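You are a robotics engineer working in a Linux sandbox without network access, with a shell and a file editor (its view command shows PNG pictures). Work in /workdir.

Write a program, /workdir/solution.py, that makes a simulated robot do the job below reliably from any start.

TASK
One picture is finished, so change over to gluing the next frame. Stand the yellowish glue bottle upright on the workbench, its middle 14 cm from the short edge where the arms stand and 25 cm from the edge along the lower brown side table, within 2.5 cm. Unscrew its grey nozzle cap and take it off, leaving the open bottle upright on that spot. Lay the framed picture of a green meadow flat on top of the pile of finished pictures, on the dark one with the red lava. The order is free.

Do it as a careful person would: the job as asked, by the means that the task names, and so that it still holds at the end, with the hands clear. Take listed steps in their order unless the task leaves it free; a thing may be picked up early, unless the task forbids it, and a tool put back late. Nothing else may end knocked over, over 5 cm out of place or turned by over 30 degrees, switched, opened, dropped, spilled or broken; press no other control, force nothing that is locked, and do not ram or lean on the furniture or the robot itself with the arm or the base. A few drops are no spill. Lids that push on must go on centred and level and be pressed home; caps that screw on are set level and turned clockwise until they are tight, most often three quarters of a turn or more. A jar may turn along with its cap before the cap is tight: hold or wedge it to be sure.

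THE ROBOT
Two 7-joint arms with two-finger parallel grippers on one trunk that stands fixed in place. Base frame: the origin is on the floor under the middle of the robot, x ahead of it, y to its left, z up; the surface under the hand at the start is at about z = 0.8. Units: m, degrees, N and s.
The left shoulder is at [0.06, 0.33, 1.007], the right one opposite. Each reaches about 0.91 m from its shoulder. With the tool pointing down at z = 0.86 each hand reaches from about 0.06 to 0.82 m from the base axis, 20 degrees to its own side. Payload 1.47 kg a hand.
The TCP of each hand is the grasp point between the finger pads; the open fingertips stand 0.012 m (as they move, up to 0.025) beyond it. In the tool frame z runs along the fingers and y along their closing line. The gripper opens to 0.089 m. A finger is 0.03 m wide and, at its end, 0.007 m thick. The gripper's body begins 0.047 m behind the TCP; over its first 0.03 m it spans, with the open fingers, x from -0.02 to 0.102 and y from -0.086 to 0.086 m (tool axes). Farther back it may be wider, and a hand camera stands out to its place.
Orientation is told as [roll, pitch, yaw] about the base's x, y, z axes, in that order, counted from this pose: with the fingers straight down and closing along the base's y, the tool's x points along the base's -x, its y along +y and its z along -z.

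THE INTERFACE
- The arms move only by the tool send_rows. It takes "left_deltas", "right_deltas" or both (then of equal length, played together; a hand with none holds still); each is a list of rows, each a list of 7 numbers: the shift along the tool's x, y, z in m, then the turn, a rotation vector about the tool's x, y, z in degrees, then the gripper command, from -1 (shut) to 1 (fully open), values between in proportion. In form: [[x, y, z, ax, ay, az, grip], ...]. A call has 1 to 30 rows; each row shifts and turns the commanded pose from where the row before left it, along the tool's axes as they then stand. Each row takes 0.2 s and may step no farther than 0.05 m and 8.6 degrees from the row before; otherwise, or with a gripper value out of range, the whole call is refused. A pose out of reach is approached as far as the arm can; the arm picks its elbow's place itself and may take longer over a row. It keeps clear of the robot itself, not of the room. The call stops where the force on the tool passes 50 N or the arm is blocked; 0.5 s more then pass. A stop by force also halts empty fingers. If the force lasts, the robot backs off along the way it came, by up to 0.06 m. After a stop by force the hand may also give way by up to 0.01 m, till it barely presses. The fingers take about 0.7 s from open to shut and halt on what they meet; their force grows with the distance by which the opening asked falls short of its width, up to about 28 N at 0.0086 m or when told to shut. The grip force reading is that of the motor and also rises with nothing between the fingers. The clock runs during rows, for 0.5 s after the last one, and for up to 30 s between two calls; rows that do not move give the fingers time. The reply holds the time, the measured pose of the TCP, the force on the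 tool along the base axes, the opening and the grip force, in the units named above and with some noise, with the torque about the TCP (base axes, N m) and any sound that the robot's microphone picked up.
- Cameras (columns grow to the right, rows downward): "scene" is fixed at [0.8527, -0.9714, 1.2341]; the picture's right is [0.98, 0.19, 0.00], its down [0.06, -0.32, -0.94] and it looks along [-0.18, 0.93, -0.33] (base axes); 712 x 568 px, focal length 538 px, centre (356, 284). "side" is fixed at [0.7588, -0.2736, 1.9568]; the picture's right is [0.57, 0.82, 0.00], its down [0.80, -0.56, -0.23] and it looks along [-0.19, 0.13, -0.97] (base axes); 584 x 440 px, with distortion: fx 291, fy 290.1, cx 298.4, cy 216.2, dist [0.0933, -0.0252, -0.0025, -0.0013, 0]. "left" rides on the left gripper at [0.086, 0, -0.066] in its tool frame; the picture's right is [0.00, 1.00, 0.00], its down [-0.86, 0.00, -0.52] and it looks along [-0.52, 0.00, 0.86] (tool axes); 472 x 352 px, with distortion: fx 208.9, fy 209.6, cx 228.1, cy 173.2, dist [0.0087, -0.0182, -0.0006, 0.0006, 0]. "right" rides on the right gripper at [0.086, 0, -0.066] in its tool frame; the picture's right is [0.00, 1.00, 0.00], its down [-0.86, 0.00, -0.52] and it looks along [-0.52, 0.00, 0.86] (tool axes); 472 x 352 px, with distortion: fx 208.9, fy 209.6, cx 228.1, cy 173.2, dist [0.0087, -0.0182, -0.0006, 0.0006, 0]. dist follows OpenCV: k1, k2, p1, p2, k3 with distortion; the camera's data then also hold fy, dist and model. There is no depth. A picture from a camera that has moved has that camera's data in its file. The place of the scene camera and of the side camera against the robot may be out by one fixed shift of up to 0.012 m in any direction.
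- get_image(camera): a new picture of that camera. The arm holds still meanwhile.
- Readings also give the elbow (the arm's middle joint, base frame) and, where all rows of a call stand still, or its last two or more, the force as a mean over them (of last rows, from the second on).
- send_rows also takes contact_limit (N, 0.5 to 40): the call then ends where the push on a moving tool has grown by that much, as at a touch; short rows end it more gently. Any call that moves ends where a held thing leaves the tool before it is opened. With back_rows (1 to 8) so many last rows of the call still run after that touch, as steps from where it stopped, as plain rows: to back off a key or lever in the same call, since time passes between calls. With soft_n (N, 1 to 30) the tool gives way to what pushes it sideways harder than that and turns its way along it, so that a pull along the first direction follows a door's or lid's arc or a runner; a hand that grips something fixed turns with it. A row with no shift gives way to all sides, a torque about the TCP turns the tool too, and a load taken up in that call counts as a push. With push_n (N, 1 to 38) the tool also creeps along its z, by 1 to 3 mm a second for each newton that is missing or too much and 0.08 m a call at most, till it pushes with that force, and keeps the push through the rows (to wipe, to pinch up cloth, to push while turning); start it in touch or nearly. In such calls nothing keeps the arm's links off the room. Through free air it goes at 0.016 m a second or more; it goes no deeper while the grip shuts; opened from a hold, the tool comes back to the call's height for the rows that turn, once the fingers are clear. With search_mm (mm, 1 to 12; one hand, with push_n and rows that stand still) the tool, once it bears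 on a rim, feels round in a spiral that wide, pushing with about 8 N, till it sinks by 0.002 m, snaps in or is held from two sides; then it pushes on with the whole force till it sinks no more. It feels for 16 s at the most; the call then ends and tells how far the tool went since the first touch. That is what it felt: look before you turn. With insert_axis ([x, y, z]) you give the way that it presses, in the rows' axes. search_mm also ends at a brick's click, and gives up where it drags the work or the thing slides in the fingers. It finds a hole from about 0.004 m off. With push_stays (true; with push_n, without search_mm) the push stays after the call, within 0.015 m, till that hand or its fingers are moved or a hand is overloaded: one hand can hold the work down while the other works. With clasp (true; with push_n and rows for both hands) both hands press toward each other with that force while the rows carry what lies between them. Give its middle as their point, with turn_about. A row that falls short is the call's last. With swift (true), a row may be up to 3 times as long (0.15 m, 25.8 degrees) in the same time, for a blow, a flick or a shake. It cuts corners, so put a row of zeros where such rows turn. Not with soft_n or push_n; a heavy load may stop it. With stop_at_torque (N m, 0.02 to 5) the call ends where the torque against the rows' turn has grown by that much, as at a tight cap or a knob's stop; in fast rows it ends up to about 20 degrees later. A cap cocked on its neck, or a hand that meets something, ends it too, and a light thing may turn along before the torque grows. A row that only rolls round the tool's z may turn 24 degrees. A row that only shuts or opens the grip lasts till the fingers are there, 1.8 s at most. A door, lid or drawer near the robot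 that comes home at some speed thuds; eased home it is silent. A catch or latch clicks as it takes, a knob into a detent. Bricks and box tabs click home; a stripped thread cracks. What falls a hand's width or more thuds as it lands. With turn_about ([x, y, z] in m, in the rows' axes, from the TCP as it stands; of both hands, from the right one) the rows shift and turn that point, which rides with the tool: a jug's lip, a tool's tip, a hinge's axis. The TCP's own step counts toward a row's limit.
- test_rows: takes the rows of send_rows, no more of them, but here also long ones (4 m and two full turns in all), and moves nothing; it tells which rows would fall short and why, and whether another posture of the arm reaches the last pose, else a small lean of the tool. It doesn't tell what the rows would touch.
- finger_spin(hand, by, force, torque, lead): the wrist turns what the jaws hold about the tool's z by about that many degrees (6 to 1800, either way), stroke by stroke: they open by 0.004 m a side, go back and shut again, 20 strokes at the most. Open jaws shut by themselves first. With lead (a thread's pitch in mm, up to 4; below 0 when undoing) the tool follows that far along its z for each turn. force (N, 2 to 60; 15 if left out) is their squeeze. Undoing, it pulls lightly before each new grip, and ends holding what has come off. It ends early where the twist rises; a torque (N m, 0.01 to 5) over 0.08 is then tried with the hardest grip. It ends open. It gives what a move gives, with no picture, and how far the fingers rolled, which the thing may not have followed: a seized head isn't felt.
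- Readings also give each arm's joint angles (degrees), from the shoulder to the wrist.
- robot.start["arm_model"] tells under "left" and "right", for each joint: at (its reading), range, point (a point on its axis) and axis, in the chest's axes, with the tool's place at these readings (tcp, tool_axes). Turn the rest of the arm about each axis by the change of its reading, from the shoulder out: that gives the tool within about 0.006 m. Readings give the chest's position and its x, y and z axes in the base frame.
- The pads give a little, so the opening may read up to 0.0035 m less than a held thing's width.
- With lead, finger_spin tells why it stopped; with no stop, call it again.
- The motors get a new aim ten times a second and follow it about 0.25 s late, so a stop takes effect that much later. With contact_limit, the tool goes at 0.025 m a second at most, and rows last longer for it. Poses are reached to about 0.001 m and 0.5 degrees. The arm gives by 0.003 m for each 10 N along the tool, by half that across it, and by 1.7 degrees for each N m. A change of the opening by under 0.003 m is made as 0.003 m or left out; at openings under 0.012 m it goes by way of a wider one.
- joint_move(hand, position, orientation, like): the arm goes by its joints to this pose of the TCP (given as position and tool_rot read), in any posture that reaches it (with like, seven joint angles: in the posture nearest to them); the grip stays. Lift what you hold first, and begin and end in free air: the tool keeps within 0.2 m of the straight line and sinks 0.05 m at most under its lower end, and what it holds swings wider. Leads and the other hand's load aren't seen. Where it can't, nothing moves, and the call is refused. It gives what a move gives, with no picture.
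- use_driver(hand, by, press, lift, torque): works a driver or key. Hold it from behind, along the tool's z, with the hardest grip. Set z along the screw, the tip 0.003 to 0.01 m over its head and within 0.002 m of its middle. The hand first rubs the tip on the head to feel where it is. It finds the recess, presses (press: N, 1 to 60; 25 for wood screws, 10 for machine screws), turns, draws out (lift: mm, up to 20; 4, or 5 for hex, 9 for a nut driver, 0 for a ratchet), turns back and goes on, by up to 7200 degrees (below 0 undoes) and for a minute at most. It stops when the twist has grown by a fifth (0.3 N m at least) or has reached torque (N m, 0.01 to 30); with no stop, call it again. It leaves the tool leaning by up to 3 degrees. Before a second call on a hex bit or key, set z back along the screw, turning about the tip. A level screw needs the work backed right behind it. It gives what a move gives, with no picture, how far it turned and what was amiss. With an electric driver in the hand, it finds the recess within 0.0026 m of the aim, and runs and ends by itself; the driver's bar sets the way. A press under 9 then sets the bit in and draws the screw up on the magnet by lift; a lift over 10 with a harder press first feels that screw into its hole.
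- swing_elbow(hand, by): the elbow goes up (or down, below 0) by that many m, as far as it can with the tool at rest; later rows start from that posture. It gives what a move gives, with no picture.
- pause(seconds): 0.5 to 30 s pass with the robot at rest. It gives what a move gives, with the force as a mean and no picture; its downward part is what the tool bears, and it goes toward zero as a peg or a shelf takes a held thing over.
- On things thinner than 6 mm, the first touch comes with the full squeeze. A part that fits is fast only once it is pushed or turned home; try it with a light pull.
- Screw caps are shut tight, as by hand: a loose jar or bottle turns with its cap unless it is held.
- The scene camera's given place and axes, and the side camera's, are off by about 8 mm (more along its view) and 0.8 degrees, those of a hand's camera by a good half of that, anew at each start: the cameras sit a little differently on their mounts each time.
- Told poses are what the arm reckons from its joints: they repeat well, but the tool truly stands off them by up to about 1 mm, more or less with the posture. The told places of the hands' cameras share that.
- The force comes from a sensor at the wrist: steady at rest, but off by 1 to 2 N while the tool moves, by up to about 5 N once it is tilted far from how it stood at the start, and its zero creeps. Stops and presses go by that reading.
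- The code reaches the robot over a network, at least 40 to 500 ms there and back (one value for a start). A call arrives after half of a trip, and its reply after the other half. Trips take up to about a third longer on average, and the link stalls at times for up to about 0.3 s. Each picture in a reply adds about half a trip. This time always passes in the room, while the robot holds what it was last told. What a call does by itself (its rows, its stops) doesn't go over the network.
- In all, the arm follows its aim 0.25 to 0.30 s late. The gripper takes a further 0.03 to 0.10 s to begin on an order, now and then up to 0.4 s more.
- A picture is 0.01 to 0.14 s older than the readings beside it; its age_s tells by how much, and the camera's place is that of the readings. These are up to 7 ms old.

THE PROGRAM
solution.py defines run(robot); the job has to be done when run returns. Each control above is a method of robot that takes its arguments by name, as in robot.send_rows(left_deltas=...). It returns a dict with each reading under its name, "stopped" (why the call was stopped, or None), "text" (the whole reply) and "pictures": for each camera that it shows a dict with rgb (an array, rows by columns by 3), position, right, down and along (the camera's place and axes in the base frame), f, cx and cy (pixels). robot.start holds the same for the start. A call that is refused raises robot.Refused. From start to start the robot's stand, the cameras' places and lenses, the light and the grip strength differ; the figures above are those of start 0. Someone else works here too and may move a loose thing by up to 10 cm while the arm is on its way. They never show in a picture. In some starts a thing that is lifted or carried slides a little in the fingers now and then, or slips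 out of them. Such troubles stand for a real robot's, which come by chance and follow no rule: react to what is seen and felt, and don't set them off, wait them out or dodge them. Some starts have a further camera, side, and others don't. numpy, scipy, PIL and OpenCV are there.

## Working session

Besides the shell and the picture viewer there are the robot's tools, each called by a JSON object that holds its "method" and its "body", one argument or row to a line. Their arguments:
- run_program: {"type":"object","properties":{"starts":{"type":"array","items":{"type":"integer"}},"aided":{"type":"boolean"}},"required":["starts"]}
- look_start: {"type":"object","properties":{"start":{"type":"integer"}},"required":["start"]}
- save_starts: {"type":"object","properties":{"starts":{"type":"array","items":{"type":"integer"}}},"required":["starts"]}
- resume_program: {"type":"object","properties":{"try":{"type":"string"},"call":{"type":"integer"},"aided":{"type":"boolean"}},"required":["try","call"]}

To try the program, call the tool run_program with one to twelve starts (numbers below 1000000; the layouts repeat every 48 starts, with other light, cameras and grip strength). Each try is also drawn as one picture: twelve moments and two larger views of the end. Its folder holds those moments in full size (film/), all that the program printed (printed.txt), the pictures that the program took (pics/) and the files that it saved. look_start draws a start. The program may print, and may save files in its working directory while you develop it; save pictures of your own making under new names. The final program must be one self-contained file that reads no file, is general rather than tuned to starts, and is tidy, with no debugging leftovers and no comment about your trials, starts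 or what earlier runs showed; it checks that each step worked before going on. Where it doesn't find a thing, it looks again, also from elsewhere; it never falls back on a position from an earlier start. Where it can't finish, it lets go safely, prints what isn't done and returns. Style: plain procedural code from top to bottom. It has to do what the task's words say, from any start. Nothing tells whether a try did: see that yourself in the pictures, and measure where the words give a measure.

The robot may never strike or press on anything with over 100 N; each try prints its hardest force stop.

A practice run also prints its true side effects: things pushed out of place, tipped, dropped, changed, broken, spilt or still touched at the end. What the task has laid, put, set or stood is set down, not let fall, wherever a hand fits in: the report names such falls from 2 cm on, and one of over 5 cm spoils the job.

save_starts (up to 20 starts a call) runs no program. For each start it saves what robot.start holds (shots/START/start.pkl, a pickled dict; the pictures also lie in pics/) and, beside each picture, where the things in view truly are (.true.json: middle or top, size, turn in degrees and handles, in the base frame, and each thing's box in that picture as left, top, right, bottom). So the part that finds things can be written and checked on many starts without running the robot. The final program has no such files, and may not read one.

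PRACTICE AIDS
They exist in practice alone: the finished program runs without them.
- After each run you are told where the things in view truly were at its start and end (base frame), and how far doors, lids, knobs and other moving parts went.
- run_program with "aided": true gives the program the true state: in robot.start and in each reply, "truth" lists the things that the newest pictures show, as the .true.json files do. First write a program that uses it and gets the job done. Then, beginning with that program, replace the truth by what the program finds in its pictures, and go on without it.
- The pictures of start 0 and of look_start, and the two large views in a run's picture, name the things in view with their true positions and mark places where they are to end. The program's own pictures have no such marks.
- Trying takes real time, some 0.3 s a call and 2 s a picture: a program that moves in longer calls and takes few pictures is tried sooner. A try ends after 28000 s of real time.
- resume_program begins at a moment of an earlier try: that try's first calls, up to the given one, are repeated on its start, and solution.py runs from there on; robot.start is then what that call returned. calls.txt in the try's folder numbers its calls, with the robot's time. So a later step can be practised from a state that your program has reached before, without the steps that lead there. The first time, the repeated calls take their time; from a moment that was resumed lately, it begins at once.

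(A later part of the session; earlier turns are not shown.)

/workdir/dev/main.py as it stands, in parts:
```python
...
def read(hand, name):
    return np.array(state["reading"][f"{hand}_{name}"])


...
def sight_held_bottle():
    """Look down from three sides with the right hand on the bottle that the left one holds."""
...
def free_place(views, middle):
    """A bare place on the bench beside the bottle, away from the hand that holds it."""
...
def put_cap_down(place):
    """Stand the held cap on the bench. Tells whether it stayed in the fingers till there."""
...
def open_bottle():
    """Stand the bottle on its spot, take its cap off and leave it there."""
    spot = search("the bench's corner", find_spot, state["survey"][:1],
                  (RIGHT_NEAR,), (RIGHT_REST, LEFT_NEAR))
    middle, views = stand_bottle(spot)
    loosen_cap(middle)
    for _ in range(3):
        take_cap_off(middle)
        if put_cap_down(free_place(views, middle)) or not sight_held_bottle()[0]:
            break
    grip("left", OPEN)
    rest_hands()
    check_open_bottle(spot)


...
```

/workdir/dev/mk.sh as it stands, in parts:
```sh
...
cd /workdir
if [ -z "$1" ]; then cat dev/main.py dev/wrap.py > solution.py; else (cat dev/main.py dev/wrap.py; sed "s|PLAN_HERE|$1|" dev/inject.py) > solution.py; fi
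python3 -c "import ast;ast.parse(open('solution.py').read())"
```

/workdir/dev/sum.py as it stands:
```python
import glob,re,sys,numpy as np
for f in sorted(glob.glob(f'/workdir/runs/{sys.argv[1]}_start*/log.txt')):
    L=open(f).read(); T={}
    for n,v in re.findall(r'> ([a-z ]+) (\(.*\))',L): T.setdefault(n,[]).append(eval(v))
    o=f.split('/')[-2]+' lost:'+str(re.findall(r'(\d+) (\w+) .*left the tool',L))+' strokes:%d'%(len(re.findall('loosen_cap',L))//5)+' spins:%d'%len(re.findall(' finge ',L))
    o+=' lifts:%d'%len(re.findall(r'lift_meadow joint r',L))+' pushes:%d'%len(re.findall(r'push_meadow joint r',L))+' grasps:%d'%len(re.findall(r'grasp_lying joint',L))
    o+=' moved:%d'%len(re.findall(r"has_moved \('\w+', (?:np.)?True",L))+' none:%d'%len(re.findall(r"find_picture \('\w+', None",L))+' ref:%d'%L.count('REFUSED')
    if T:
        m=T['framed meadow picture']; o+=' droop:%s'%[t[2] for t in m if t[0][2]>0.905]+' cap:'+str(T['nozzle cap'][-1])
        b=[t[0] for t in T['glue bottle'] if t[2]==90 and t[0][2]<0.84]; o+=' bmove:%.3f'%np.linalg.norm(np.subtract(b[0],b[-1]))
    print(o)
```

```bash
cd /workdir && for s in 566 937; do echo == $s; grep -n "" runs/025_start$s/log.txt | awk '/take_cap_off/{f=1} f' | cut -c1-260 | head -22; done; python3 dev/sum.py 025; echo; tail -22 runs/024_start937/calls.txt; diff <(cut -d' ' -f4- runs/024_start203/calls.txt) <(cut -d' ' -f4- runs/024_start311/calls.txt)
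```

```text
== 566
188:113 take_cap_off finge r t251 [0.3999, -0.1689, 0.9621] [-0.1, 0.0, 9.8] F [-0.2, 0.3, -0.7] M [-0.03, -0.02, 0.01] o 0.029 21.0 q [36, -18, -10, 136, -4, 62, -161] STOP it has come off its thread and is still held fingers rolled: -480.0
189:        > glue bottle ([0.399, -0.169, 0.866], 169.0, 0)
190:        > nozzle cap ([0.4, -0.169, 0.968], 87.0, 0)
191:114 take_cap_off send_ r t252 [0.3999, -0.1689, 0.9619] [-0.1, 0.0, 9.8] F [-0.2, 0.4, -0.5] M [-0.04, -0.02, 0.01] o 0.029 21.5 q [36, -18, -10, 136, -4, 62, -161]  
192:115 take_cap_off send_ r t254 [0.3996, -0.1686, 0.9918] [-0.1, 0.0, 9.8] F [-0.1, 0.2, -0.5] M [-0.04, -0.02, 0.01] o 0.029 21.3 q [36, -19, -10, 132, -4, 67, -161]  
193:        > nozzle cap ([0.399, -0.169, 0.998], 87.0, 0)
194:    = free_place [ 0.5301 -0.1793  0.8   ] 0.0s
195:116 put_cap_down send_ r t256 [0.5315, -0.179, 0.992] [-0.1, 0.0, 9.8] F [-0.3, 0.5, -0.5] M [-0.08, -0.04, 0.0] o 0.029 20.7 q [33, 4, -15, 108, 1, 68, -173]  
196:        > glue bottle ([0.4, -0.169, 0.866], 169.0, 0)
197:        > nozzle cap ([0.531, -0.179, 0.998], 87.0, 0)
198:117 unwind_right send_ r t259 [0.5316, -0.1792, 0.9919] [-0.1, 0.0, 152.3] F [-0.2, 0.3, -0.4] M [-0.05, -0.04, 0.01] o 0.029 21.5 q [35, 4, -18, 108, 1, 68, 44]  
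199:        > glue bottle ([0.399, -0.169, 0.866], 169.0, 0)
200:        > nozzle cap ([0.531, -0.179, 0.998], -130.0, 0)
201:118 put_cap_down send_ r t261 [0.5295, -0.1792, 0.8497] [0.2, 0.1, 160.0] F [0.2, 0.3, 0.0] M [-0.05, 0.03, 0.0] o 0.029 21.6 q [38, 14, -21, 121, 6, 46, 33]  
202:        > nozzle cap ([0.529, -0.179, 0.856], -123.0, 1)
203:119 withdraw send_ r t264 [0.5293, -0.1793, 0.8318] [0.3, 0.0, 160.0] F [-0.3, 0.2, 0.4] M [-0.05, -0.01, 0.02] o 0.029 21.2 q [37, 16, -20, 122, 8, 44, 32] STOP stopped in row 11 (right hand): the force on the tool changed by as mu 
204:        > nozzle cap ([0.529, -0.179, 0.838], -123.0, 1)
205:120 withdraw send_ r t265 [0.5293, -0.1792, 0.8317] [0.3, 0.0, 160.0] F [-0.1, 0.4, -0.1] M [-0.07, -0.01, 0.02] o 0.0504 0.0 q [37, 16, -20, 122, 8, 44, 32]  
206:        > nozzle cap ([0.529, -0.18, 0.838], -123.0, 0)
207:121 withdraw send_ r t267 [0.5294, -0.1795, 0.9027] [0.3, 0.1, 160.0] F [-0.2, 0.2, -0.3] M [-0.04, -0.02, 0.0] o 0.0504 0.0 q [38, 9, -21, 118, 4, 54, 35]  
208:122 withdraw send_ r t269 [0.5293, -0.179, 1.069] [0.3, 0.1, 159.9] F [0.1, 0.4, -0.6] M [-0.04, 0.01, 0.01] o 0.0504 0.1 q [37, 3, -20, 97, 1, 80, 37]  
209:123 open_bottle send_ l t271 [0.3941, -0.1668, 0.8664] [0.7, 79.7, 160.9] F [0.1, 0.2, 0.0] M [-0.02, 0.01, -0.04] o 0.0889 0.0 q [82, 28, -12, 124, -118, 60, 158]  
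== 937
154:104 take_cap_off finge r t250 [0.3485, -0.1711, 0.9611] [-0.1, 0.0, 20.3] F [0.1, 0.1, 0.1] M [-0.02, 0.03, 0.0] o 0.0293 28.0 q [51, -29, -20, 144, -10, 64, -162] STOP it has come off its thread and is still held fingers rolled: -490.0
155:        > nozzle cap ([0.349, -0.171, 0.967], 73.0, 0)
156:105 take_cap_off send_ r t252 [0.3484, -0.1711, 0.961] [-0.1, 0.0, 20.3] F [0.0, -0.1, 0.1] M [0.01, 0.03, 0.0] o 0.0293 27.6 q [51, -29, -20, 144, -10, 64, -162]  
157:106 take_cap_off send_ r t254 [0.3488, -0.1708, 0.9912] [-0.1, 0.0, 20.3] F [-0.2, 0.0, 0.0] M [-0.01, -0.01, 0.01] o 0.0293 28.2 q [51, -30, -19, 140, -10, 70, -162]  
158:        > nozzle cap ([0.349, -0.171, 0.997], 73.0, 0)
159:    = free_place [ 0.4791 -0.1815  0.8   ] 0.0s
160:107 put_cap_down send_ r t256 [0.479, -0.1807, 0.9909] [-0.1, 0.0, 20.3] F [0.0, 0.1, 0.0] M [-0.03, 0.02, -0.01] o 0.0293 28.0 q [68, -8, -46, 119, -7, 67, -175]  
161:        > nozzle cap ([0.48, -0.181, 0.997], 73.0, 0)
162:108 unwind_right send_ r t259 [0.4786, -0.1809, 0.9911] [0.0, 0.0, 160.0] F [-0.1, 0.0, 0.1] M [-0.01, 0.01, 0.01] o 0.0293 28.5 q [46, -6, -26, 119, -3, 66, 42]  
163:        > nozzle cap ([0.478, -0.181, 0.997], -148.0, 0)
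164:109 put_cap_down send_ r t262 [0.4793, -0.181, 0.8498] [0.0, 0.1, 160.2] F [-0.1, 0.0, 0.0] M [-0.01, -0.02, 0.0] o 0.0293 27.8 q [51, 6, -32, 132, 5, 43, 36]  
165:        > nozzle cap ([0.479, -0.18, 0.856], -147.0, 0)
166:110 withdraw send_ r t265 [0.4796, -0.1813, 0.8319] [0.0, 0.0, 160.2] F [-0.2, -0.2, 0.8] M [-0.01, -0.01, 0.02] o 0.0293 28.1 q [51, 9, -31, 133, 7, 40, 34] STOP stopped in row 11 (right hand): the force on the tool changed by as mu 
167:        > nozzle cap ([0.479, -0.181, 0.838], -147.0, 0)
168:111 withdraw send_ r t267 [0.4796, -0.1813, 0.8318] [0.0, 0.0, 159.7] F [-0.2, -0.1, 0.1] M [0.02, -0.02, 0.01] o 0.0511 0.0 q [51, 9, -31, 133, 7, 40, 35]  
169:112 withdraw send_ r t269 [0.4794, -0.1807, 0.9014] [0.0, 0.1, 159.7] F [-0.2, 0.1, 0.0] M [-0.02, 0.0, 0.01] o 0.0511 0.0 q [51, 0, -31, 128, 0, 52, 40]  
170:113 withdraw send_ r t271 [0.4787, -0.1807, 1.0698] [0.0, 0.1, 159.7] F [-0.1, 0.0, 0.1] M [-0.01, 0.01, 0.01] o 0.0511 0.0 q [49, -8, -28, 108, -4, 79, 43]  
171:114 open_bottle send_ l t272 [0.3438, -0.1671, 0.8662] [0.7, 79.7, 160.7] F [-0.3, 0.1, 0.5] M [0.01, 0.06, -0.01] o 0.0883 0.1 q [83, 25, -5, 128, -113, 65, 156]  
172:115 rest_hands joint r t276 [0.3798, -0.5004, 1.1997] [0.1, 40.2, -130.0] F [0.1, 0.1, -1.1] M [0.08, -0.04, 0.01] o 0.0511 0.1 q [31, -47, -50, 110, 1, 85, -64]  
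173:116 rest_hands send_ r t278 [0.38, -0.5, 1.1997] [0.0, 40.0, -130.0] F [-0.2, 0.1, -1.0] M [0.06, -0.06, 0.0] o 0.0887 0.0 q [31, -47, -50, 110, 1, 85, -64]  
174:117 withdraw send_ l t279 [0.3438, -0.1671, 0.8662] [0.7, 79.7, 160.6] F [-0.3, 0.1, 0.6] M [0.01, 0.06, -0.01] o 0.0883 0.0 q [83, 25, -5, 128, -113, 65, 156]  
175:118 withdraw send_ l t281 [0.2792, -0.1433, 0.8789] [0.6, 79.7, 160.5] F [-0.1, 0.2, 0.4] M [0.01, 0.05, -0.04] o 0.0883 0.0 q [88, 19, 0, 135, -106, 71, 155]  
025_start203 lost:[('71', 'carry')] strokes:1 spins:1 lifts:1 pushes:1 grasps:2 moved:0 none:0 ref:0 droop:[0, 0] cap:([0.529, -0.18, 0.838], 158.0, 0) bmove:0.306
025_start566 lost:[] strokes:2 spins:1 lifts:1 pushes:1 grasps:1 moved:0 none:0 ref:0 droop:[1, 2] cap:([0.529, -0.18, 0.838], -123.0, 0) bmove:0.001
025_start937 lost:[] strokes:1 spins:1 lifts:1 pushes:1 grasps:1 moved:0 none:0 ref:0 droop:[1, 0] cap:([0.479, -0.181, 0.838], -147.0, 0) bmove:0.000

107 252.3 s send_rows
108 255.2 s send_rows
109 256.6 s send_rows
110 258.6 s send_rows
111 259.9 s send_rows
112 262.7 s joint_move
113 263.2 s get_image
114 265.2 s send_rows
115 265.7 s get_image
116 267.9 s send_rows
117 268.4 s get_image
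118 270.5 s send_rows
119 275.4 s joint_move
120 277.3 s send_rows
121 278.5 s send_rows
122 280.5 s send_rows
123 282.9 s send_rows
124 288.4 s joint_move
125 291.1 s joint_move
126 291.6 s get_image
127 294.5 s joint_move
128 295.0 s get_image
57,73d56
< get_image
< send_rows
< get_image
< send_rows
< send_rows
< send_rows
< send_rows
< joint_move
< send_rows
< get_image
< get_image
< joint_move
< get_image
< joint_move
< get_image
< joint_move
< joint_move
```

```bash
cd /workdir && cat > solution.py <<'EOF'
def run(robot):
    s = robot.start
    print(s["text"][:1500])
    r = robot.get_image(camera="right")
    print([t for t in r.get("truth", []) if "cap" in t["name"]])
    r = robot.get_image(camera="left")
    print([t for t in r.get("truth", []) if "cap" in t["name"]])
EOF
```

```text
(no output)
```

{"method": "resume_program", "body": {
  "try": "024_start566",
  "call": 116,
  "aided": true
}}

```text
start 566: the program ran to its end; ended at 254 s after 2 calls; force stops 0; side effects: glue bottle is still touched; glue bottle/cap is still touched; picture: runs/026_start566/film.png
truly, at the start (base frame, m): glue bottle middle [0.425, 0.146, 0.834], turned -26.0 degrees; workbench front top [0.44, -0.03, 0.8], turned -90.0 degrees; framed meadow picture middle [0.73, 0.19, 0.877], turned -90.0 degrees; framed volcano picture middle [0.878, -0.202, 0.877], turned -86.0 degrees; nozzle cap middle [0.465, 0.229, 0.834], turned -26.0 degrees; empty picture frame middle [0.388, 0.144, 0.811], turned -92.0 degrees; staple gun middle [0.426, -0.366, 0.811], turned -73.0 degrees; staple gun lever middle [0.382, -0.368, 0.811], turned to -0.0 degrees (shut 0.0, open 26.0); staple magazine middle [0.462, -0.386, 0.811], slid to 0.0003 (shut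 0.0, open 0.09); board offcut middle [0.493, -0.383, 0.801], turned -90.0 degrees; magazine catch middle [0.456, -0.429, 0.811], turned to -0.0 degrees (shut 0.0, open 28.0)
truly, at the end (base frame, m): glue bottle middle [0.399, -0.168, 0.866], turned 168.0 degrees; workbench front top [0.44, -0.03, 0.8], turned -90.0 degrees; framed meadow picture middle [0.878, -0.2, 0.899], turned -86.0 degrees; framed volcano picture middle [0.878, -0.202, 0.877], turned -86.0 degrees; nozzle cap middle [0.528, -0.179, 0.997], turned 85.0 degrees; staple gun middle [0.426, -0.366, 0.811], turned -73.0 degrees; staple gun lever middle [0.382, -0.368, 0.811], turned to -0.0 degrees (shut 0.0, open 26.0); staple magazine middle [0.462, -0.386, 0.811], slid to 0.0003 (shut 0.0, open 0.09); board offcut middle [0.493, -0.383, 0.801], turned -90.0 degrees; magazine catch middle [0.456, -0.429, 0.811], turned to -0.0 degrees (shut 0.0, open 28.0); empty picture frame middle [0.388, 0.144, 0.811], turned -92.0 degrees; framed night sky picture middle [0.827, -0.194, 0.855], turned -90.0 degrees; framed lagoon picture middle [0.818, -0.198, 0.833], turned -1.0 degrees; board offcut middle [0.419, -0.493, 0.776], turned -90.0 degrees; framed sunset picture middle [0.83, -0.2, 0.811], turned 0.0 degrees; moulding length middle [0.665, -0.449, 0.782], turned -1.0 degrees
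truly, parts that move: staple gun lever turns from 0 (shut) to 26 (open) degrees: -0 at the start, -0 to -0 on the way, -0 at the end; staple magazine slides from 0 (shut) to 90 (open) mm: 0.3 at the start, 0.3 to 0.3 on the way, 0.3 at the end; magazine catch turns from 0 (shut) to 28 (open) degrees: -0 at the start, -0 to -0 on the way, -0 at the end
clock: 252.4
left_position: [0.3943, -0.1667, 0.8665]
left_tool_rot: [-0.3, 80.0, 159.7]
left_force: [-0.2, 0.7, 0.2]
left_moment: [-0.04, 0.02, -0.04]
left_opening: 0.0672
left_grasp_force: 21.2
left_joint angles: [87.6, 28.3, -16.9, 124.3, -117.6, 57.9, 158.9]
left_elbow: [0.083, 0.147, 1.241]
right_position: [0.5293, -0.1787, 0.9925]
right_tool_rot: [0.1, 0.2, 9.8]
right_force: [-0.2, 0.1, -0.1]
right_moment: [-0.02, -0.04, 0.01]
right_opening: 0.029
right_grasp_force: 20.4
right_joint angles: [33.2, 3.9, -15.8, 108.3, 1.2, 68.1, -172.9]
right_elbow: [0.126, -0.3039, 1.2961]
right joints allow a turn about the tool's z of: [350.0, 0.0]
chest position: [-0.0, 0.0001, 1.0071]
chest axes: [[1.0, 0.0, 0.0001], [0.0, 1.0, 0.0], [-0.0001, 0.0, 1.0]]
[{'name': 'nozzle cap', 'centre': [0.528, -0.179, 0.997], 'size': [0.03, 0.03, 0.076], 'yaw': 85.0, 'tilt': 1, 'foot_top_z': [0.959, 1.035]}]
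[{'name': 'nozzle cap', 'centre': [0.528, -0.179, 0.997], 'size': [0.03, 0.03, 0.076], 'yaw': 85.0, 'tilt': 1, 'foot_top_z': [0.959, 1.036]}]
```

{"method": "resume_program", "body": {
  "try": "024_start566",
  "call": 117,
  "aided": true
}}

```text
start 566: the program ran to its end; ended at 257 s after 2 calls; force stops 0; side effects: glue bottle is still touched; glue bottle/cap is still touched; picture: runs/027_start566/film.png
truly, at the start (base frame, m): glue bottle middle [0.425, 0.146, 0.834], turned -26.0 degrees; workbench front top [0.44, -0.03, 0.8], turned -90.0 degrees; framed meadow picture middle [0.73, 0.19, 0.877], turned -90.0 degrees; framed volcano picture middle [0.878, -0.202, 0.877], turned -86.0 degrees; nozzle cap middle [0.465, 0.229, 0.834], turned -26.0 degrees; empty picture frame middle [0.388, 0.144, 0.811], turned -92.0 degrees; staple gun middle [0.426, -0.366, 0.811], turned -73.0 degrees; staple gun lever middle [0.382, -0.368, 0.811], turned to -0.0 degrees (shut 0.0, open 26.0); staple magazine middle [0.462, -0.386, 0.811], slid to 0.0003 (shut 0.0, open 0.09); board offcut middle [0.493, -0.383, 0.801], turned -90.0 degrees; magazine catch middle [0.456, -0.429, 0.811], turned to -0.0 degrees (shut 0.0, open 28.0)
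truly, at the end (base frame, m): glue bottle middle [0.399, -0.168, 0.866], turned 168.0 degrees; workbench front top [0.44, -0.03, 0.8], turned -90.0 degrees; framed meadow picture middle [0.878, -0.2, 0.899], turned -86.0 degrees; framed volcano picture middle [0.878, -0.202, 0.877], turned -86.0 degrees; nozzle cap middle [0.528, -0.179, 0.998], turned -130.0 degrees; staple gun middle [0.426, -0.366, 0.811], turned -73.0 degrees; staple gun lever middle [0.382, -0.368, 0.811], turned to -0.0 degrees (shut 0.0, open 26.0); staple magazine middle [0.462, -0.386, 0.811], slid to 0.0003 (shut 0.0, open 0.09); board offcut middle [0.493, -0.383, 0.801], turned -90.0 degrees; magazine catch middle [0.456, -0.429, 0.811], turned to -0.0 degrees (shut 0.0, open 28.0); empty picture frame middle [0.388, 0.144, 0.811], turned -92.0 degrees; framed night sky picture middle [0.827, -0.194, 0.855], turned -90.0 degrees; framed lagoon picture middle [0.818, -0.198, 0.833], turned -1.0 degrees; board offcut middle [0.419, -0.493, 0.776], turned -90.0 degrees; framed sunset picture middle [0.83, -0.2, 0.811], turned 0.0 degrees; moulding length middle [0.665, -0.449, 0.782], turned -1.0 degrees
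truly, parts that move: staple gun lever turns from 0 (shut) to 26 (open) degrees: -0 at the start, -0 to -0 on the way, -0 at the end; staple magazine slides from 0 (shut) to 90 (open) mm: 0.3 at the start, 0.3 to 0.3 on the way, 0.3 at the end; magazine catch turns from 0 (shut) to 28 (open) degrees: -0 at the start, -0 to -0 on the way, -0 at the end
clock: 255.3
left_position: [0.3943, -0.1667, 0.8665]
left_tool_rot: [-0.2, 80.0, 159.8]
left_force: [0.1, 0.4, 0.1]
left_moment: [-0.04, 0.0, -0.08]
left_opening: 0.0672
left_grasp_force: 21.2
left_joint angles: [87.6, 28.3, -16.9, 124.3, -117.6, 57.9, 158.9]
left_elbow: [0.083, 0.147, 1.241]
right_position: [0.5286, -0.1792, 0.9914]
right_tool_rot: [-0.1, -0.1, 152.3]
right_force: [0.0, 0.3, -0.4]
right_moment: [-0.03, 0.0, 0.01]
right_opening: 0.029
right_grasp_force: 20.4
right_joint angles: [34.5, 3.6, -17.2, 108.9, 1.3, 67.7, 44.5]
right_elbow: [0.125, -0.3039, 1.2961]
right joints allow a turn about the tool's z of: [130.0, -220.0]
chest position: [0.0001, 0.0001, 1.0071]
chest axes: [[1.0, 0.0, 0.0], [0.0, 1.0, 0.0], [0.0, 0.0, 1.0]]
[{'name': 'nozzle cap', 'centre': [0.528, -0.179, 0.998], 'size': [0.03, 0.03, 0.076], 'yaw': -130.0, 'tilt': 0, 'foot_top_z': [0.96, 1.036]}]
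[{'name': 'nozzle cap', 'centre': [0.529, -0.18, 0.999], 'size': [0.03, 0.03, 0.076], 'yaw': -130.0, 'tilt': 0, 'foot_top_z': [0.961, 1.037]}]
```

{"method": "resume_program", "body": {
  "try": "024_start566",
  "call": 118,
  "aided": true
}}

```text
start 566: the program ran to its end; ended at 258 s after 2 calls; force stops 0; side effects: glue bottle is still touched; glue bottle/cap is still touched; picture: runs/028_start566/film.png
truly, at the start (base frame, m): glue bottle middle [0.425, 0.146, 0.834], turned -26.0 degrees; workbench front top [0.44, -0.03, 0.8], turned -90.0 degrees; framed meadow picture middle [0.73, 0.19, 0.877], turned -90.0 degrees; framed volcano picture middle [0.878, -0.202, 0.877], turned -86.0 degrees; nozzle cap middle [0.465, 0.229, 0.834], turned -26.0 degrees; empty picture frame middle [0.388, 0.144, 0.811], turned -92.0 degrees; staple gun middle [0.426, -0.366, 0.811], turned -73.0 degrees; staple gun lever middle [0.382, -0.368, 0.811], turned to -0.0 degrees (shut 0.0, open 26.0); staple magazine middle [0.462, -0.386, 0.811], slid to 0.0003 (shut 0.0, open 0.09); board offcut middle [0.493, -0.383, 0.801], turned -90.0 degrees; magazine catch middle [0.456, -0.429, 0.811], turned to -0.0 degrees (shut 0.0, open 28.0)
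truly, at the end (base frame, m): glue bottle middle [0.399, -0.168, 0.866], turned 168.0 degrees; workbench front top [0.44, -0.03, 0.8], turned -90.0 degrees; framed meadow picture middle [0.878, -0.2, 0.899], turned -86.0 degrees; framed volcano picture middle [0.878, -0.202, 0.877], turned -86.0 degrees; nozzle cap middle [0.529, -0.179, 0.998], turned -133.0 degrees; staple gun middle [0.426, -0.366, 0.811], turned -73.0 degrees; staple gun lever middle [0.382, -0.368, 0.811], turned to -0.0 degrees (shut 0.0, open 26.0); staple magazine middle [0.462, -0.386, 0.811], slid to 0.0003 (shut 0.0, open 0.09); board offcut middle [0.493, -0.383, 0.801], turned -90.0 degrees; magazine catch middle [0.456, -0.429, 0.811], turned to -0.0 degrees (shut 0.0, open 28.0); empty picture frame middle [0.388, 0.144, 0.811], turned -92.0 degrees; framed night sky picture middle [0.827, -0.194, 0.855], turned -90.0 degrees; framed lagoon picture middle [0.818, -0.198, 0.833], turned -1.0 degrees; board offcut middle [0.419, -0.493, 0.776], turned -90.0 degrees; framed sunset picture middle [0.83, -0.2, 0.811], turned 0.0 degrees; moulding length middle [0.665, -0.449, 0.782], turned -1.0 degrees
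truly, parts that move: staple gun lever turns from 0 (shut) to 26 (open) degrees: -0 at the start, -0 to -0 on the way, -0 at the end; staple magazine slides from 0 (shut) to 90 (open) mm: 0.3 at the start, 0.3 to 0.3 on the way, 0.3 at the end; magazine catch turns from 0 (shut) to 28 (open) degrees: -0 at the start, -0 to -0 on the way, -0 at the end
clock: 256.4
left_position: [0.3943, -0.1667, 0.8665]
left_tool_rot: [-0.2, 80.0, 159.8]
left_force: [0.0, 0.2, 0.0]
left_mean force: [0.08, 0.34, 0.01]
left_moment: [-0.03, 0.02, -0.04]
left_opening: 0.0672
left_grasp_force: 21.0
left_joint angles: [87.6, 28.3, -16.9, 124.3, -117.6, 57.9, 158.9]
left_elbow: [0.0829, 0.1471, 1.2411]
right_position: [0.5289, -0.1794, 0.9917]
right_tool_rot: [0.1, -0.4, 152.0]
right_force: [0.0, 0.0, -0.4]
right_mean force: [-0.09, 0.21, -0.38]
right_moment: [-0.01, 0.0, 0.01]
right_opening: 0.029
right_grasp_force: 21.1
right_joint angles: [34.4, 4.0, -17.2, 108.3, 1.5, 68.4, 44.7]
right_elbow: [0.1268, -0.3029, 1.296]
right joints allow a turn about the tool's z of: [130.0, -220.0]
chest position: [0.0001, 0.0001, 1.0071]
chest axes: [[1.0, 0.0, 0.0], [0.0, 1.0, 0.0], [0.0, 0.0, 1.0]]
[{'name': 'nozzle cap', 'centre': [0.529, -0.179, 0.998], 'size': [0.03, 0.03, 0.076], 'yaw': -133.0, 'tilt': 0, 'foot_top_z': [0.96, 1.036]}]
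[{'name': 'nozzle cap', 'centre': [0.529, -0.179, 0.998], 'size': [0.03, 0.03, 0.076], 'yaw': -133.0, 'tilt': 0, 'foot_top_z': [0.96, 1.036]}]
```

{"method": "resume_program", "body": {
  "try": "024_start937",
  "call": 109,
  "aided": true
}}

```text
start 937: the program ran to its end; ended at 258 s after 2 calls; force stops 0; side effects: glue bottle is still touched; picture: runs/029_start937/film.png
truly, at the start (base frame, m): glue bottle middle [0.375, 0.146, 0.834], turned -26.0 degrees; workbench front top [0.39, -0.03, 0.8], turned -90.0 degrees; framed meadow picture middle [0.68, 0.19, 0.877], turned -90.0 degrees; framed volcano picture middle [0.828, -0.202, 0.877], turned -86.0 degrees; nozzle cap middle [0.415, 0.229, 0.834], turned -26.0 degrees; empty picture frame middle [0.338, 0.144, 0.811], turned -92.0 degrees; staple gun middle [0.376, -0.366, 0.811], turned -73.0 degrees; staple gun lever middle [0.332, -0.368, 0.811], turned to -0.0 degrees (shut 0.0, open 26.0); staple magazine middle [0.412, -0.386, 0.811], slid to 0.0003 (shut 0.0, open 0.09); board offcut middle [0.443, -0.383, 0.801], turned -90.0 degrees; magazine catch middle [0.406, -0.429, 0.811], turned to -0.0 degrees (shut 0.0, open 28.0)
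truly, at the end (base frame, m): glue bottle middle [0.349, -0.17, 0.866], turned 168.0 degrees; workbench front top [0.39, -0.03, 0.8], turned -90.0 degrees; framed meadow picture middle [0.829, -0.203, 0.899], turned -86.0 degrees; framed volcano picture middle [0.828, -0.202, 0.877], turned -86.0 degrees; nozzle cap middle [0.55, -0.165, 0.81], turned -87.0 degrees; staple gun middle [0.376, -0.366, 0.811], turned -73.0 degrees; staple gun lever middle [0.332, -0.368, 0.811], turned to -0.0 degrees (shut 0.0, open 26.0); staple magazine middle [0.412, -0.386, 0.811], slid to 0.0003 (shut 0.0, open 0.09); board offcut middle [0.443, -0.383, 0.801], turned -90.0 degrees; magazine catch middle [0.406, -0.429, 0.811], turned to -0.0 degrees (shut 0.0, open 28.0); empty picture frame middle [0.338, 0.144, 0.811], turned -92.0 degrees; framed night sky picture middle [0.777, -0.194, 0.855], turned -90.0 degrees; framed lagoon picture middle [0.768, -0.198, 0.833], turned -1.0 degrees; board offcut middle [0.369, -0.493, 0.776], turned -90.0 degrees; framed sunset picture middle [0.78, -0.2, 0.811], turned 0.0 degrees; moulding length middle [0.615, -0.449, 0.782], turned -1.0 degrees
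truly, parts that move: staple gun lever turns from 0 (shut) to 26 (open) degrees: -0 at the start, -0 to -0 on the way, -0 at the end; staple magazine slides from 0 (shut) to 90 (open) mm: 0.3 at the start, 0.3 to 0.3 on the way, 0.3 at the end; magazine catch turns from 0 (shut) to 28 (open) degrees: -0 at the start, -0 to -0 on the way, -0 at the end
clock: 256.6
left_position: [0.3438, -0.167, 0.8661]
left_tool_rot: [1.3, 79.9, 161.5]
left_force: [-0.2, 0.1, 0.5]
left_mean force: [-0.32, 0.07, 0.51]
left_moment: [0.02, 0.03, -0.03]
left_opening: 0.0673
left_grasp_force: 27.9
left_joint angles: [83.1, 25.6, -4.6, 127.7, -113.3, 65.8, 156.3]
left_elbow: [0.0851, 0.1581, 1.2479]
right_position: [0.4796, -0.1811, 0.9909]
right_tool_rot: [-0.2, 0.0, 159.6]
right_force: [-0.1, 0.1, 0.2]
right_mean force: [-0.1, -0.04, 0.28]
right_moment: [-0.02, -0.01, 0.01]
right_opening: 0.022
right_grasp_force: 0.1
right_joint angles: [52.6, -6.6, -31.8, 119.1, -3.6, 66.4, 42.8]
right_elbow: [0.089, -0.338, 1.3031]
right joints allow a turn about the tool's z of: [130.0, -220.0]
chest position: [0.0, -0.0002, 1.0072]
chest axes: [[1.0, 0.0, 0.0], [0.0, 1.0, 0.0], [0.0, 0.0, 1.0]]
[{'name': 'nozzle cap', 'centre': [0.55, -0.165, 0.81], 'size': [0.03, 0.03, 0.076], 'yaw': -87.0, 'tilt': 102, 'foot_top_z': [0.785, 0.834]}]
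[{'name': 'nozzle cap', 'centre': [0.55, -0.165, 0.81], 'size': [0.03, 0.03, 0.076], 'yaw': -87.0, 'tilt': 102, 'foot_top_z': [0.785, 0.834]}]
```

{"method": "resume_program", "body": {
  "try": "024_start937",
  "call": 108,
  "aided": true
}}

```text
start 937: the program ran to its end; ended at 257 s after 2 calls; force stops 0; side effects: glue bottle is still touched; picture: runs/030_start937/film.png
truly, at the start (base frame, m): glue bottle middle [0.375, 0.146, 0.834], turned -26.0 degrees; workbench front top [0.39, -0.03, 0.8], turned -90.0 degrees; framed meadow picture middle [0.68, 0.19, 0.877], turned -90.0 degrees; framed volcano picture middle [0.828, -0.202, 0.877], turned -86.0 degrees; nozzle cap middle [0.415, 0.229, 0.834], turned -26.0 degrees; empty picture frame middle [0.338, 0.144, 0.811], turned -92.0 degrees; staple gun middle [0.376, -0.366, 0.811], turned -73.0 degrees; staple gun lever middle [0.332, -0.368, 0.811], turned to -0.0 degrees (shut 0.0, open 26.0); staple magazine middle [0.412, -0.386, 0.811], slid to 0.0003 (shut 0.0, open 0.09); board offcut middle [0.443, -0.383, 0.801], turned -90.0 degrees; magazine catch middle [0.406, -0.429, 0.811], turned to -0.0 degrees (shut 0.0, open 28.0)
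truly, at the end (base frame, m): glue bottle middle [0.349, -0.17, 0.866], turned 168.0 degrees; workbench front top [0.39, -0.03, 0.8], turned -90.0 degrees; framed meadow picture middle [0.829, -0.203, 0.899], turned -86.0 degrees; framed volcano picture middle [0.828, -0.202, 0.877], turned -86.0 degrees; nozzle cap middle [0.55, -0.165, 0.81], turned -87.0 degrees; staple gun middle [0.376, -0.366, 0.811], turned -73.0 degrees; staple gun lever middle [0.332, -0.368, 0.811], turned to -0.0 degrees (shut 0.0, open 26.0); staple magazine middle [0.412, -0.386, 0.811], slid to 0.0003 (shut 0.0, open 0.09); board offcut middle [0.443, -0.383, 0.801], turned -90.0 degrees; magazine catch middle [0.406, -0.429, 0.811], turned to -0.0 degrees (shut 0.0, open 28.0); empty picture frame middle [0.338, 0.144, 0.811], turned -92.0 degrees; framed night sky picture middle [0.777, -0.194, 0.855], turned -90.0 degrees; framed lagoon picture middle [0.768, -0.198, 0.833], turned -1.0 degrees; board offcut middle [0.369, -0.493, 0.776], turned -90.0 degrees; framed sunset picture middle [0.78, -0.2, 0.811], turned 0.0 degrees; moulding length middle [0.615, -0.449, 0.782], turned -1.0 degrees
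truly, parts that move: staple gun lever turns from 0 (shut) to 26 (open) degrees: -0 at the start, -0 to -0 on the way, -0 at the end; staple magazine slides from 0 (shut) to 90 (open) mm: 0.3 at the start, 0.3 to 0.3 on the way, 0.3 at the end; magazine catch turns from 0 (shut) to 28 (open) degrees: -0 at the start, -0 to -0 on the way, -0 at the end
clock: 255.2
left_position: [0.3438, -0.167, 0.866]
left_tool_rot: [1.3, 79.9, 161.5]
left_force: [-0.2, 0.1, 0.4]
left_moment: [0.01, 0.02, -0.03]
left_opening: 0.0673
left_grasp_force: 27.6
left_joint angles: [83.1, 25.6, -4.6, 127.7, -113.3, 65.8, 156.3]
left_elbow: [0.0849, 0.158, 1.248]
right_position: [0.48, -0.1812, 0.991]
right_tool_rot: [-0.2, 0.0, 159.6]
right_force: [-0.2, -0.1, 0.2]
right_moment: [0.01, -0.01, 0.01]
right_opening: 0.0
right_grasp_force: 22.0
right_joint angles: [52.6, -6.5, -31.8, 119.1, -3.6, 66.4, 42.8]
right_elbow: [0.089, -0.3379, 1.3029]
right joints allow a turn about the tool's z of: [130.0, -220.0]
chest position: [0.0, -0.0002, 1.0072]
chest axes: [[1.0, 0.0, 0.0], [0.0, 1.0, 0.0], [0.0, 0.0, 1.0]]
heard: thud
stopped in row 10 (right hand): the held thing left the tool; the commanded pose is now the measured one
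[{'name': 'nozzle cap', 'centre': [0.55, -0.165, 0.81], 'size': [0.03, 0.03, 0.076], 'yaw': -87.0, 'tilt': 102, 'foot_top_z': [0.785, 0.834]}]
[{'name': 'nozzle cap', 'centre': [0.55, -0.165, 0.81], 'size': [0.03, 0.03, 0.076], 'yaw': -87.0, 'tilt': 102, 'foot_top_z': [0.785, 0.834]}]
```

```bash
cd /workdir && cat > solution.py <<'EOF'
def run(robot):
    def show(tag, r):
        print(tag, r["clock"], r["right_opening"], r["right_grasp_force"], r["stopped"],
              [(t["centre"], t["tilt"]) for t in r.get("truth", []) if "cap" in t["name"]])
    show("start", robot.start)
    for k in range(2):
        for sign in (1, -1):
            r = robot.send_rows(right_deltas=[[0, 0, 0, 0, 0, sign * 7.2, -1]] * 30)
            show("gentle", r)
            if r["right_opening"] < 0.02: return
    for k in range(5):
        for sign in (1, -1):
            r = robot.send_rows(right_deltas=[[0, 0, 0, 0, 0, sign * 21.6, -1]] * 10)
            show("brisk", r)
            if r["right_opening"] < 0.02: return
EOF
```

```text
(no output)
```

{"method": "resume_program", "body": {
  "try": "024_start937",
  "call": 107,
  "aided": true
}}

```text
start 937: the program ran to its end; ended at 258 s after 1 calls; force stops 0; side effects: glue bottle is still touched; picture: runs/031_start937/film.png
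truly, at the start (base frame, m): glue bottle middle [0.375, 0.146, 0.834], turned -26.0 degrees; workbench front top [0.39, -0.03, 0.8], turned -90.0 degrees; framed meadow picture middle [0.68, 0.19, 0.877], turned -90.0 degrees; framed volcano picture middle [0.828, -0.202, 0.877], turned -86.0 degrees; nozzle cap middle [0.415, 0.229, 0.834], turned -26.0 degrees; empty picture frame middle [0.338, 0.144, 0.811], turned -92.0 degrees; staple gun middle [0.376, -0.366, 0.811], turned -73.0 degrees; staple gun lever middle [0.332, -0.368, 0.811], turned to -0.0 degrees (shut 0.0, open 26.0); staple magazine middle [0.412, -0.386, 0.811], slid to 0.0003 (shut 0.0, open 0.09); board offcut middle [0.443, -0.383, 0.801], turned -90.0 degrees; magazine catch middle [0.406, -0.429, 0.811], turned to -0.0 degrees (shut 0.0, open 28.0)
truly, at the end (base frame, m): glue bottle middle [0.349, -0.17, 0.866], turned 168.0 degrees; workbench front top [0.39, -0.03, 0.8], turned -90.0 degrees; framed meadow picture middle [0.829, -0.203, 0.899], turned -86.0 degrees; framed volcano picture middle [0.828, -0.202, 0.877], turned -86.0 degrees; staple gun middle [0.376, -0.366, 0.811], turned -73.0 degrees; nozzle cap middle [0.528, -0.096, 0.81], turned -22.0 degrees; staple gun lever middle [0.332, -0.368, 0.811], turned to -0.0 degrees (shut 0.0, open 26.0); staple magazine middle [0.412, -0.386, 0.811], slid to 0.0003 (shut 0.0, open 0.09); board offcut middle [0.443, -0.383, 0.801], turned -90.0 degrees; magazine catch middle [0.406, -0.429, 0.811], turned to -0.0 degrees (shut 0.0, open 28.0); empty picture frame middle [0.338, 0.144, 0.811], turned -92.0 degrees; framed night sky picture middle [0.777, -0.194, 0.855], turned -90.0 degrees; framed lagoon picture middle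 [0.768, -0.198, 0.833], turned -1.0 degrees; board offcut middle [0.369, -0.493, 0.776], turned -90.0 degrees; framed sunset picture middle [0.78, -0.2, 0.811], turned 0.0 degrees; moulding length middle [0.615, -0.449, 0.782], turned -1.0 degrees
truly, parts that move: staple gun lever turns from 0 (shut) to 26 (open) degrees: -0 at the start, -0 to -0 on the way, -0 at the end; staple magazine slides from 0 (shut) to 90 (open) mm: 0.3 at the start, 0.3 to 0.3 on the way, 0.3 at the end; magazine catch turns from 0 (shut) to 28 (open) degrees: -0 at the start, -0 to -0 on the way, -0 at the end
start 252.3 0.0293 27.4 None [([0.481, -0.181, 0.999], 0)]
gentle 257.9 0.0 23.1 stopped in row 24 (right hand): the held thing left the tool; the commanded pose is now the measured one [([0.528, -0.096, 0.81], 102)]
```

{"method": "resume_program", "body": {
  "try": "024_start566",
  "call": 116,
  "aided": true
}}

```text
start 566: the program ran to its end; ended at 272 s after 3 calls; force stops 0; side effects: glue bottle is still touched; picture: runs/032_start566/film.png
truly, at the start (base frame, m): glue bottle middle [0.425, 0.146, 0.834], turned -26.0 degrees; workbench front top [0.44, -0.03, 0.8], turned -90.0 degrees; framed meadow picture middle [0.73, 0.19, 0.877], turned -90.0 degrees; framed volcano picture middle [0.878, -0.202, 0.877], turned -86.0 degrees; nozzle cap middle [0.465, 0.229, 0.834], turned -26.0 degrees; empty picture frame middle [0.388, 0.144, 0.811], turned -92.0 degrees; staple gun middle [0.426, -0.366, 0.811], turned -73.0 degrees; staple gun lever middle [0.382, -0.368, 0.811], turned to -0.0 degrees (shut 0.0, open 26.0); staple magazine middle [0.462, -0.386, 0.811], slid to 0.0003 (shut 0.0, open 0.09); board offcut middle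 [0.493, -0.383, 0.801], turned -90.0 degrees; magazine catch middle [0.456, -0.429, 0.811], turned to -0.0 degrees (shut 0.0, open 28.0)
truly, at the end (base frame, m): glue bottle middle [0.399, -0.168, 0.866], turned 168.0 degrees; workbench front top [0.44, -0.03, 0.8], turned -90.0 degrees; framed meadow picture middle [0.878, -0.2, 0.899], turned -86.0 degrees; framed volcano picture middle [0.878, -0.202, 0.877], turned -86.0 degrees; nozzle cap middle [0.54, -0.083, 0.81], turned 15.0 degrees; staple gun middle [0.426, -0.366, 0.811], turned -73.0 degrees; staple gun lever middle [0.382, -0.368, 0.811], turned to -0.0 degrees (shut 0.0, open 26.0); staple magazine middle [0.462, -0.386, 0.811], slid to 0.0003 (shut 0.0, open 0.09); board offcut middle [0.493, -0.383, 0.801], turned -90.0 degrees; magazine catch middle [0.456, -0.429, 0.811], turned to -0.0 degrees (shut 0.0, open 28.0); empty picture frame middle [0.388, 0.144, 0.811], turned -92.0 degrees; framed night sky picture middle [0.827, -0.194, 0.855], turned -90.0 degrees; framed lagoon picture middle [0.818, -0.198, 0.833], turned -1.0 degrees; board offcut middle [0.419, -0.493, 0.776], turned -90.0 degrees; framed sunset picture middle [0.83, -0.2, 0.811], turned 0.0 degrees; moulding length middle [0.665, -0.449, 0.782], turned -1.0 degrees
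truly, parts that move: staple gun lever turns from 0 (shut) to 26 (open) degrees: -0 at the start, -0 to -0 on the way, -0 at the end; staple magazine slides from 0 (shut) to 90 (open) mm: 0.3 at the start, 0.3 to 0.3 on the way, 0.3 at the end; magazine catch turns from 0 (shut) to 28 (open) degrees: -0 at the start, -0 to -0 on the way, -0 at the end
start 252.4 0.029 20.4 None [([0.529, -0.179, 0.999], 0)]
gentle 259.4 0.029 20.6 None [([0.528, -0.179, 0.999], 0)]
gentle 266.2 0.029 20.8 None [([0.528, -0.179, 0.998], 1)]
gentle 272.0 0.0 16.9 stopped in row 26 (right hand): the held thing left the tool; the commanded pose is now the measured one [([0.539, -0.089, 0.81], 103)]
```

```bash
cd /workdir && python3 - <<'EOF'
s = open('dev/main.py').read()
a = '''        if put_cap_down(free_place(views, middle)) or not sight_held_bottle()[0]:
            break
'''
b = '''        if put_cap_down(free_place(views, middle)):
            break
        if not sight_held_bottle()[0]:
            print("The cap slipped out of the fingers; it is off the bottle and lies where it fell.")
            break
'''
assert s.count(a) == 1
s = s.replace(a, b.replace("The cap slipped out of the fingers; it is off the bottle and lies where it fell.", "The cap is off, but it slipped out of the fingers and lies where it fell."))
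open('dev/main.py', 'w').write(s)
EOF
awk 'length>100{print FILENAME": "FNR": "length}' dev/main.py; cp dev/main.py solution.py; cp dev/main.py dev/final_v2.py; python3 -c "import solution"
```

```text
(no output)
```

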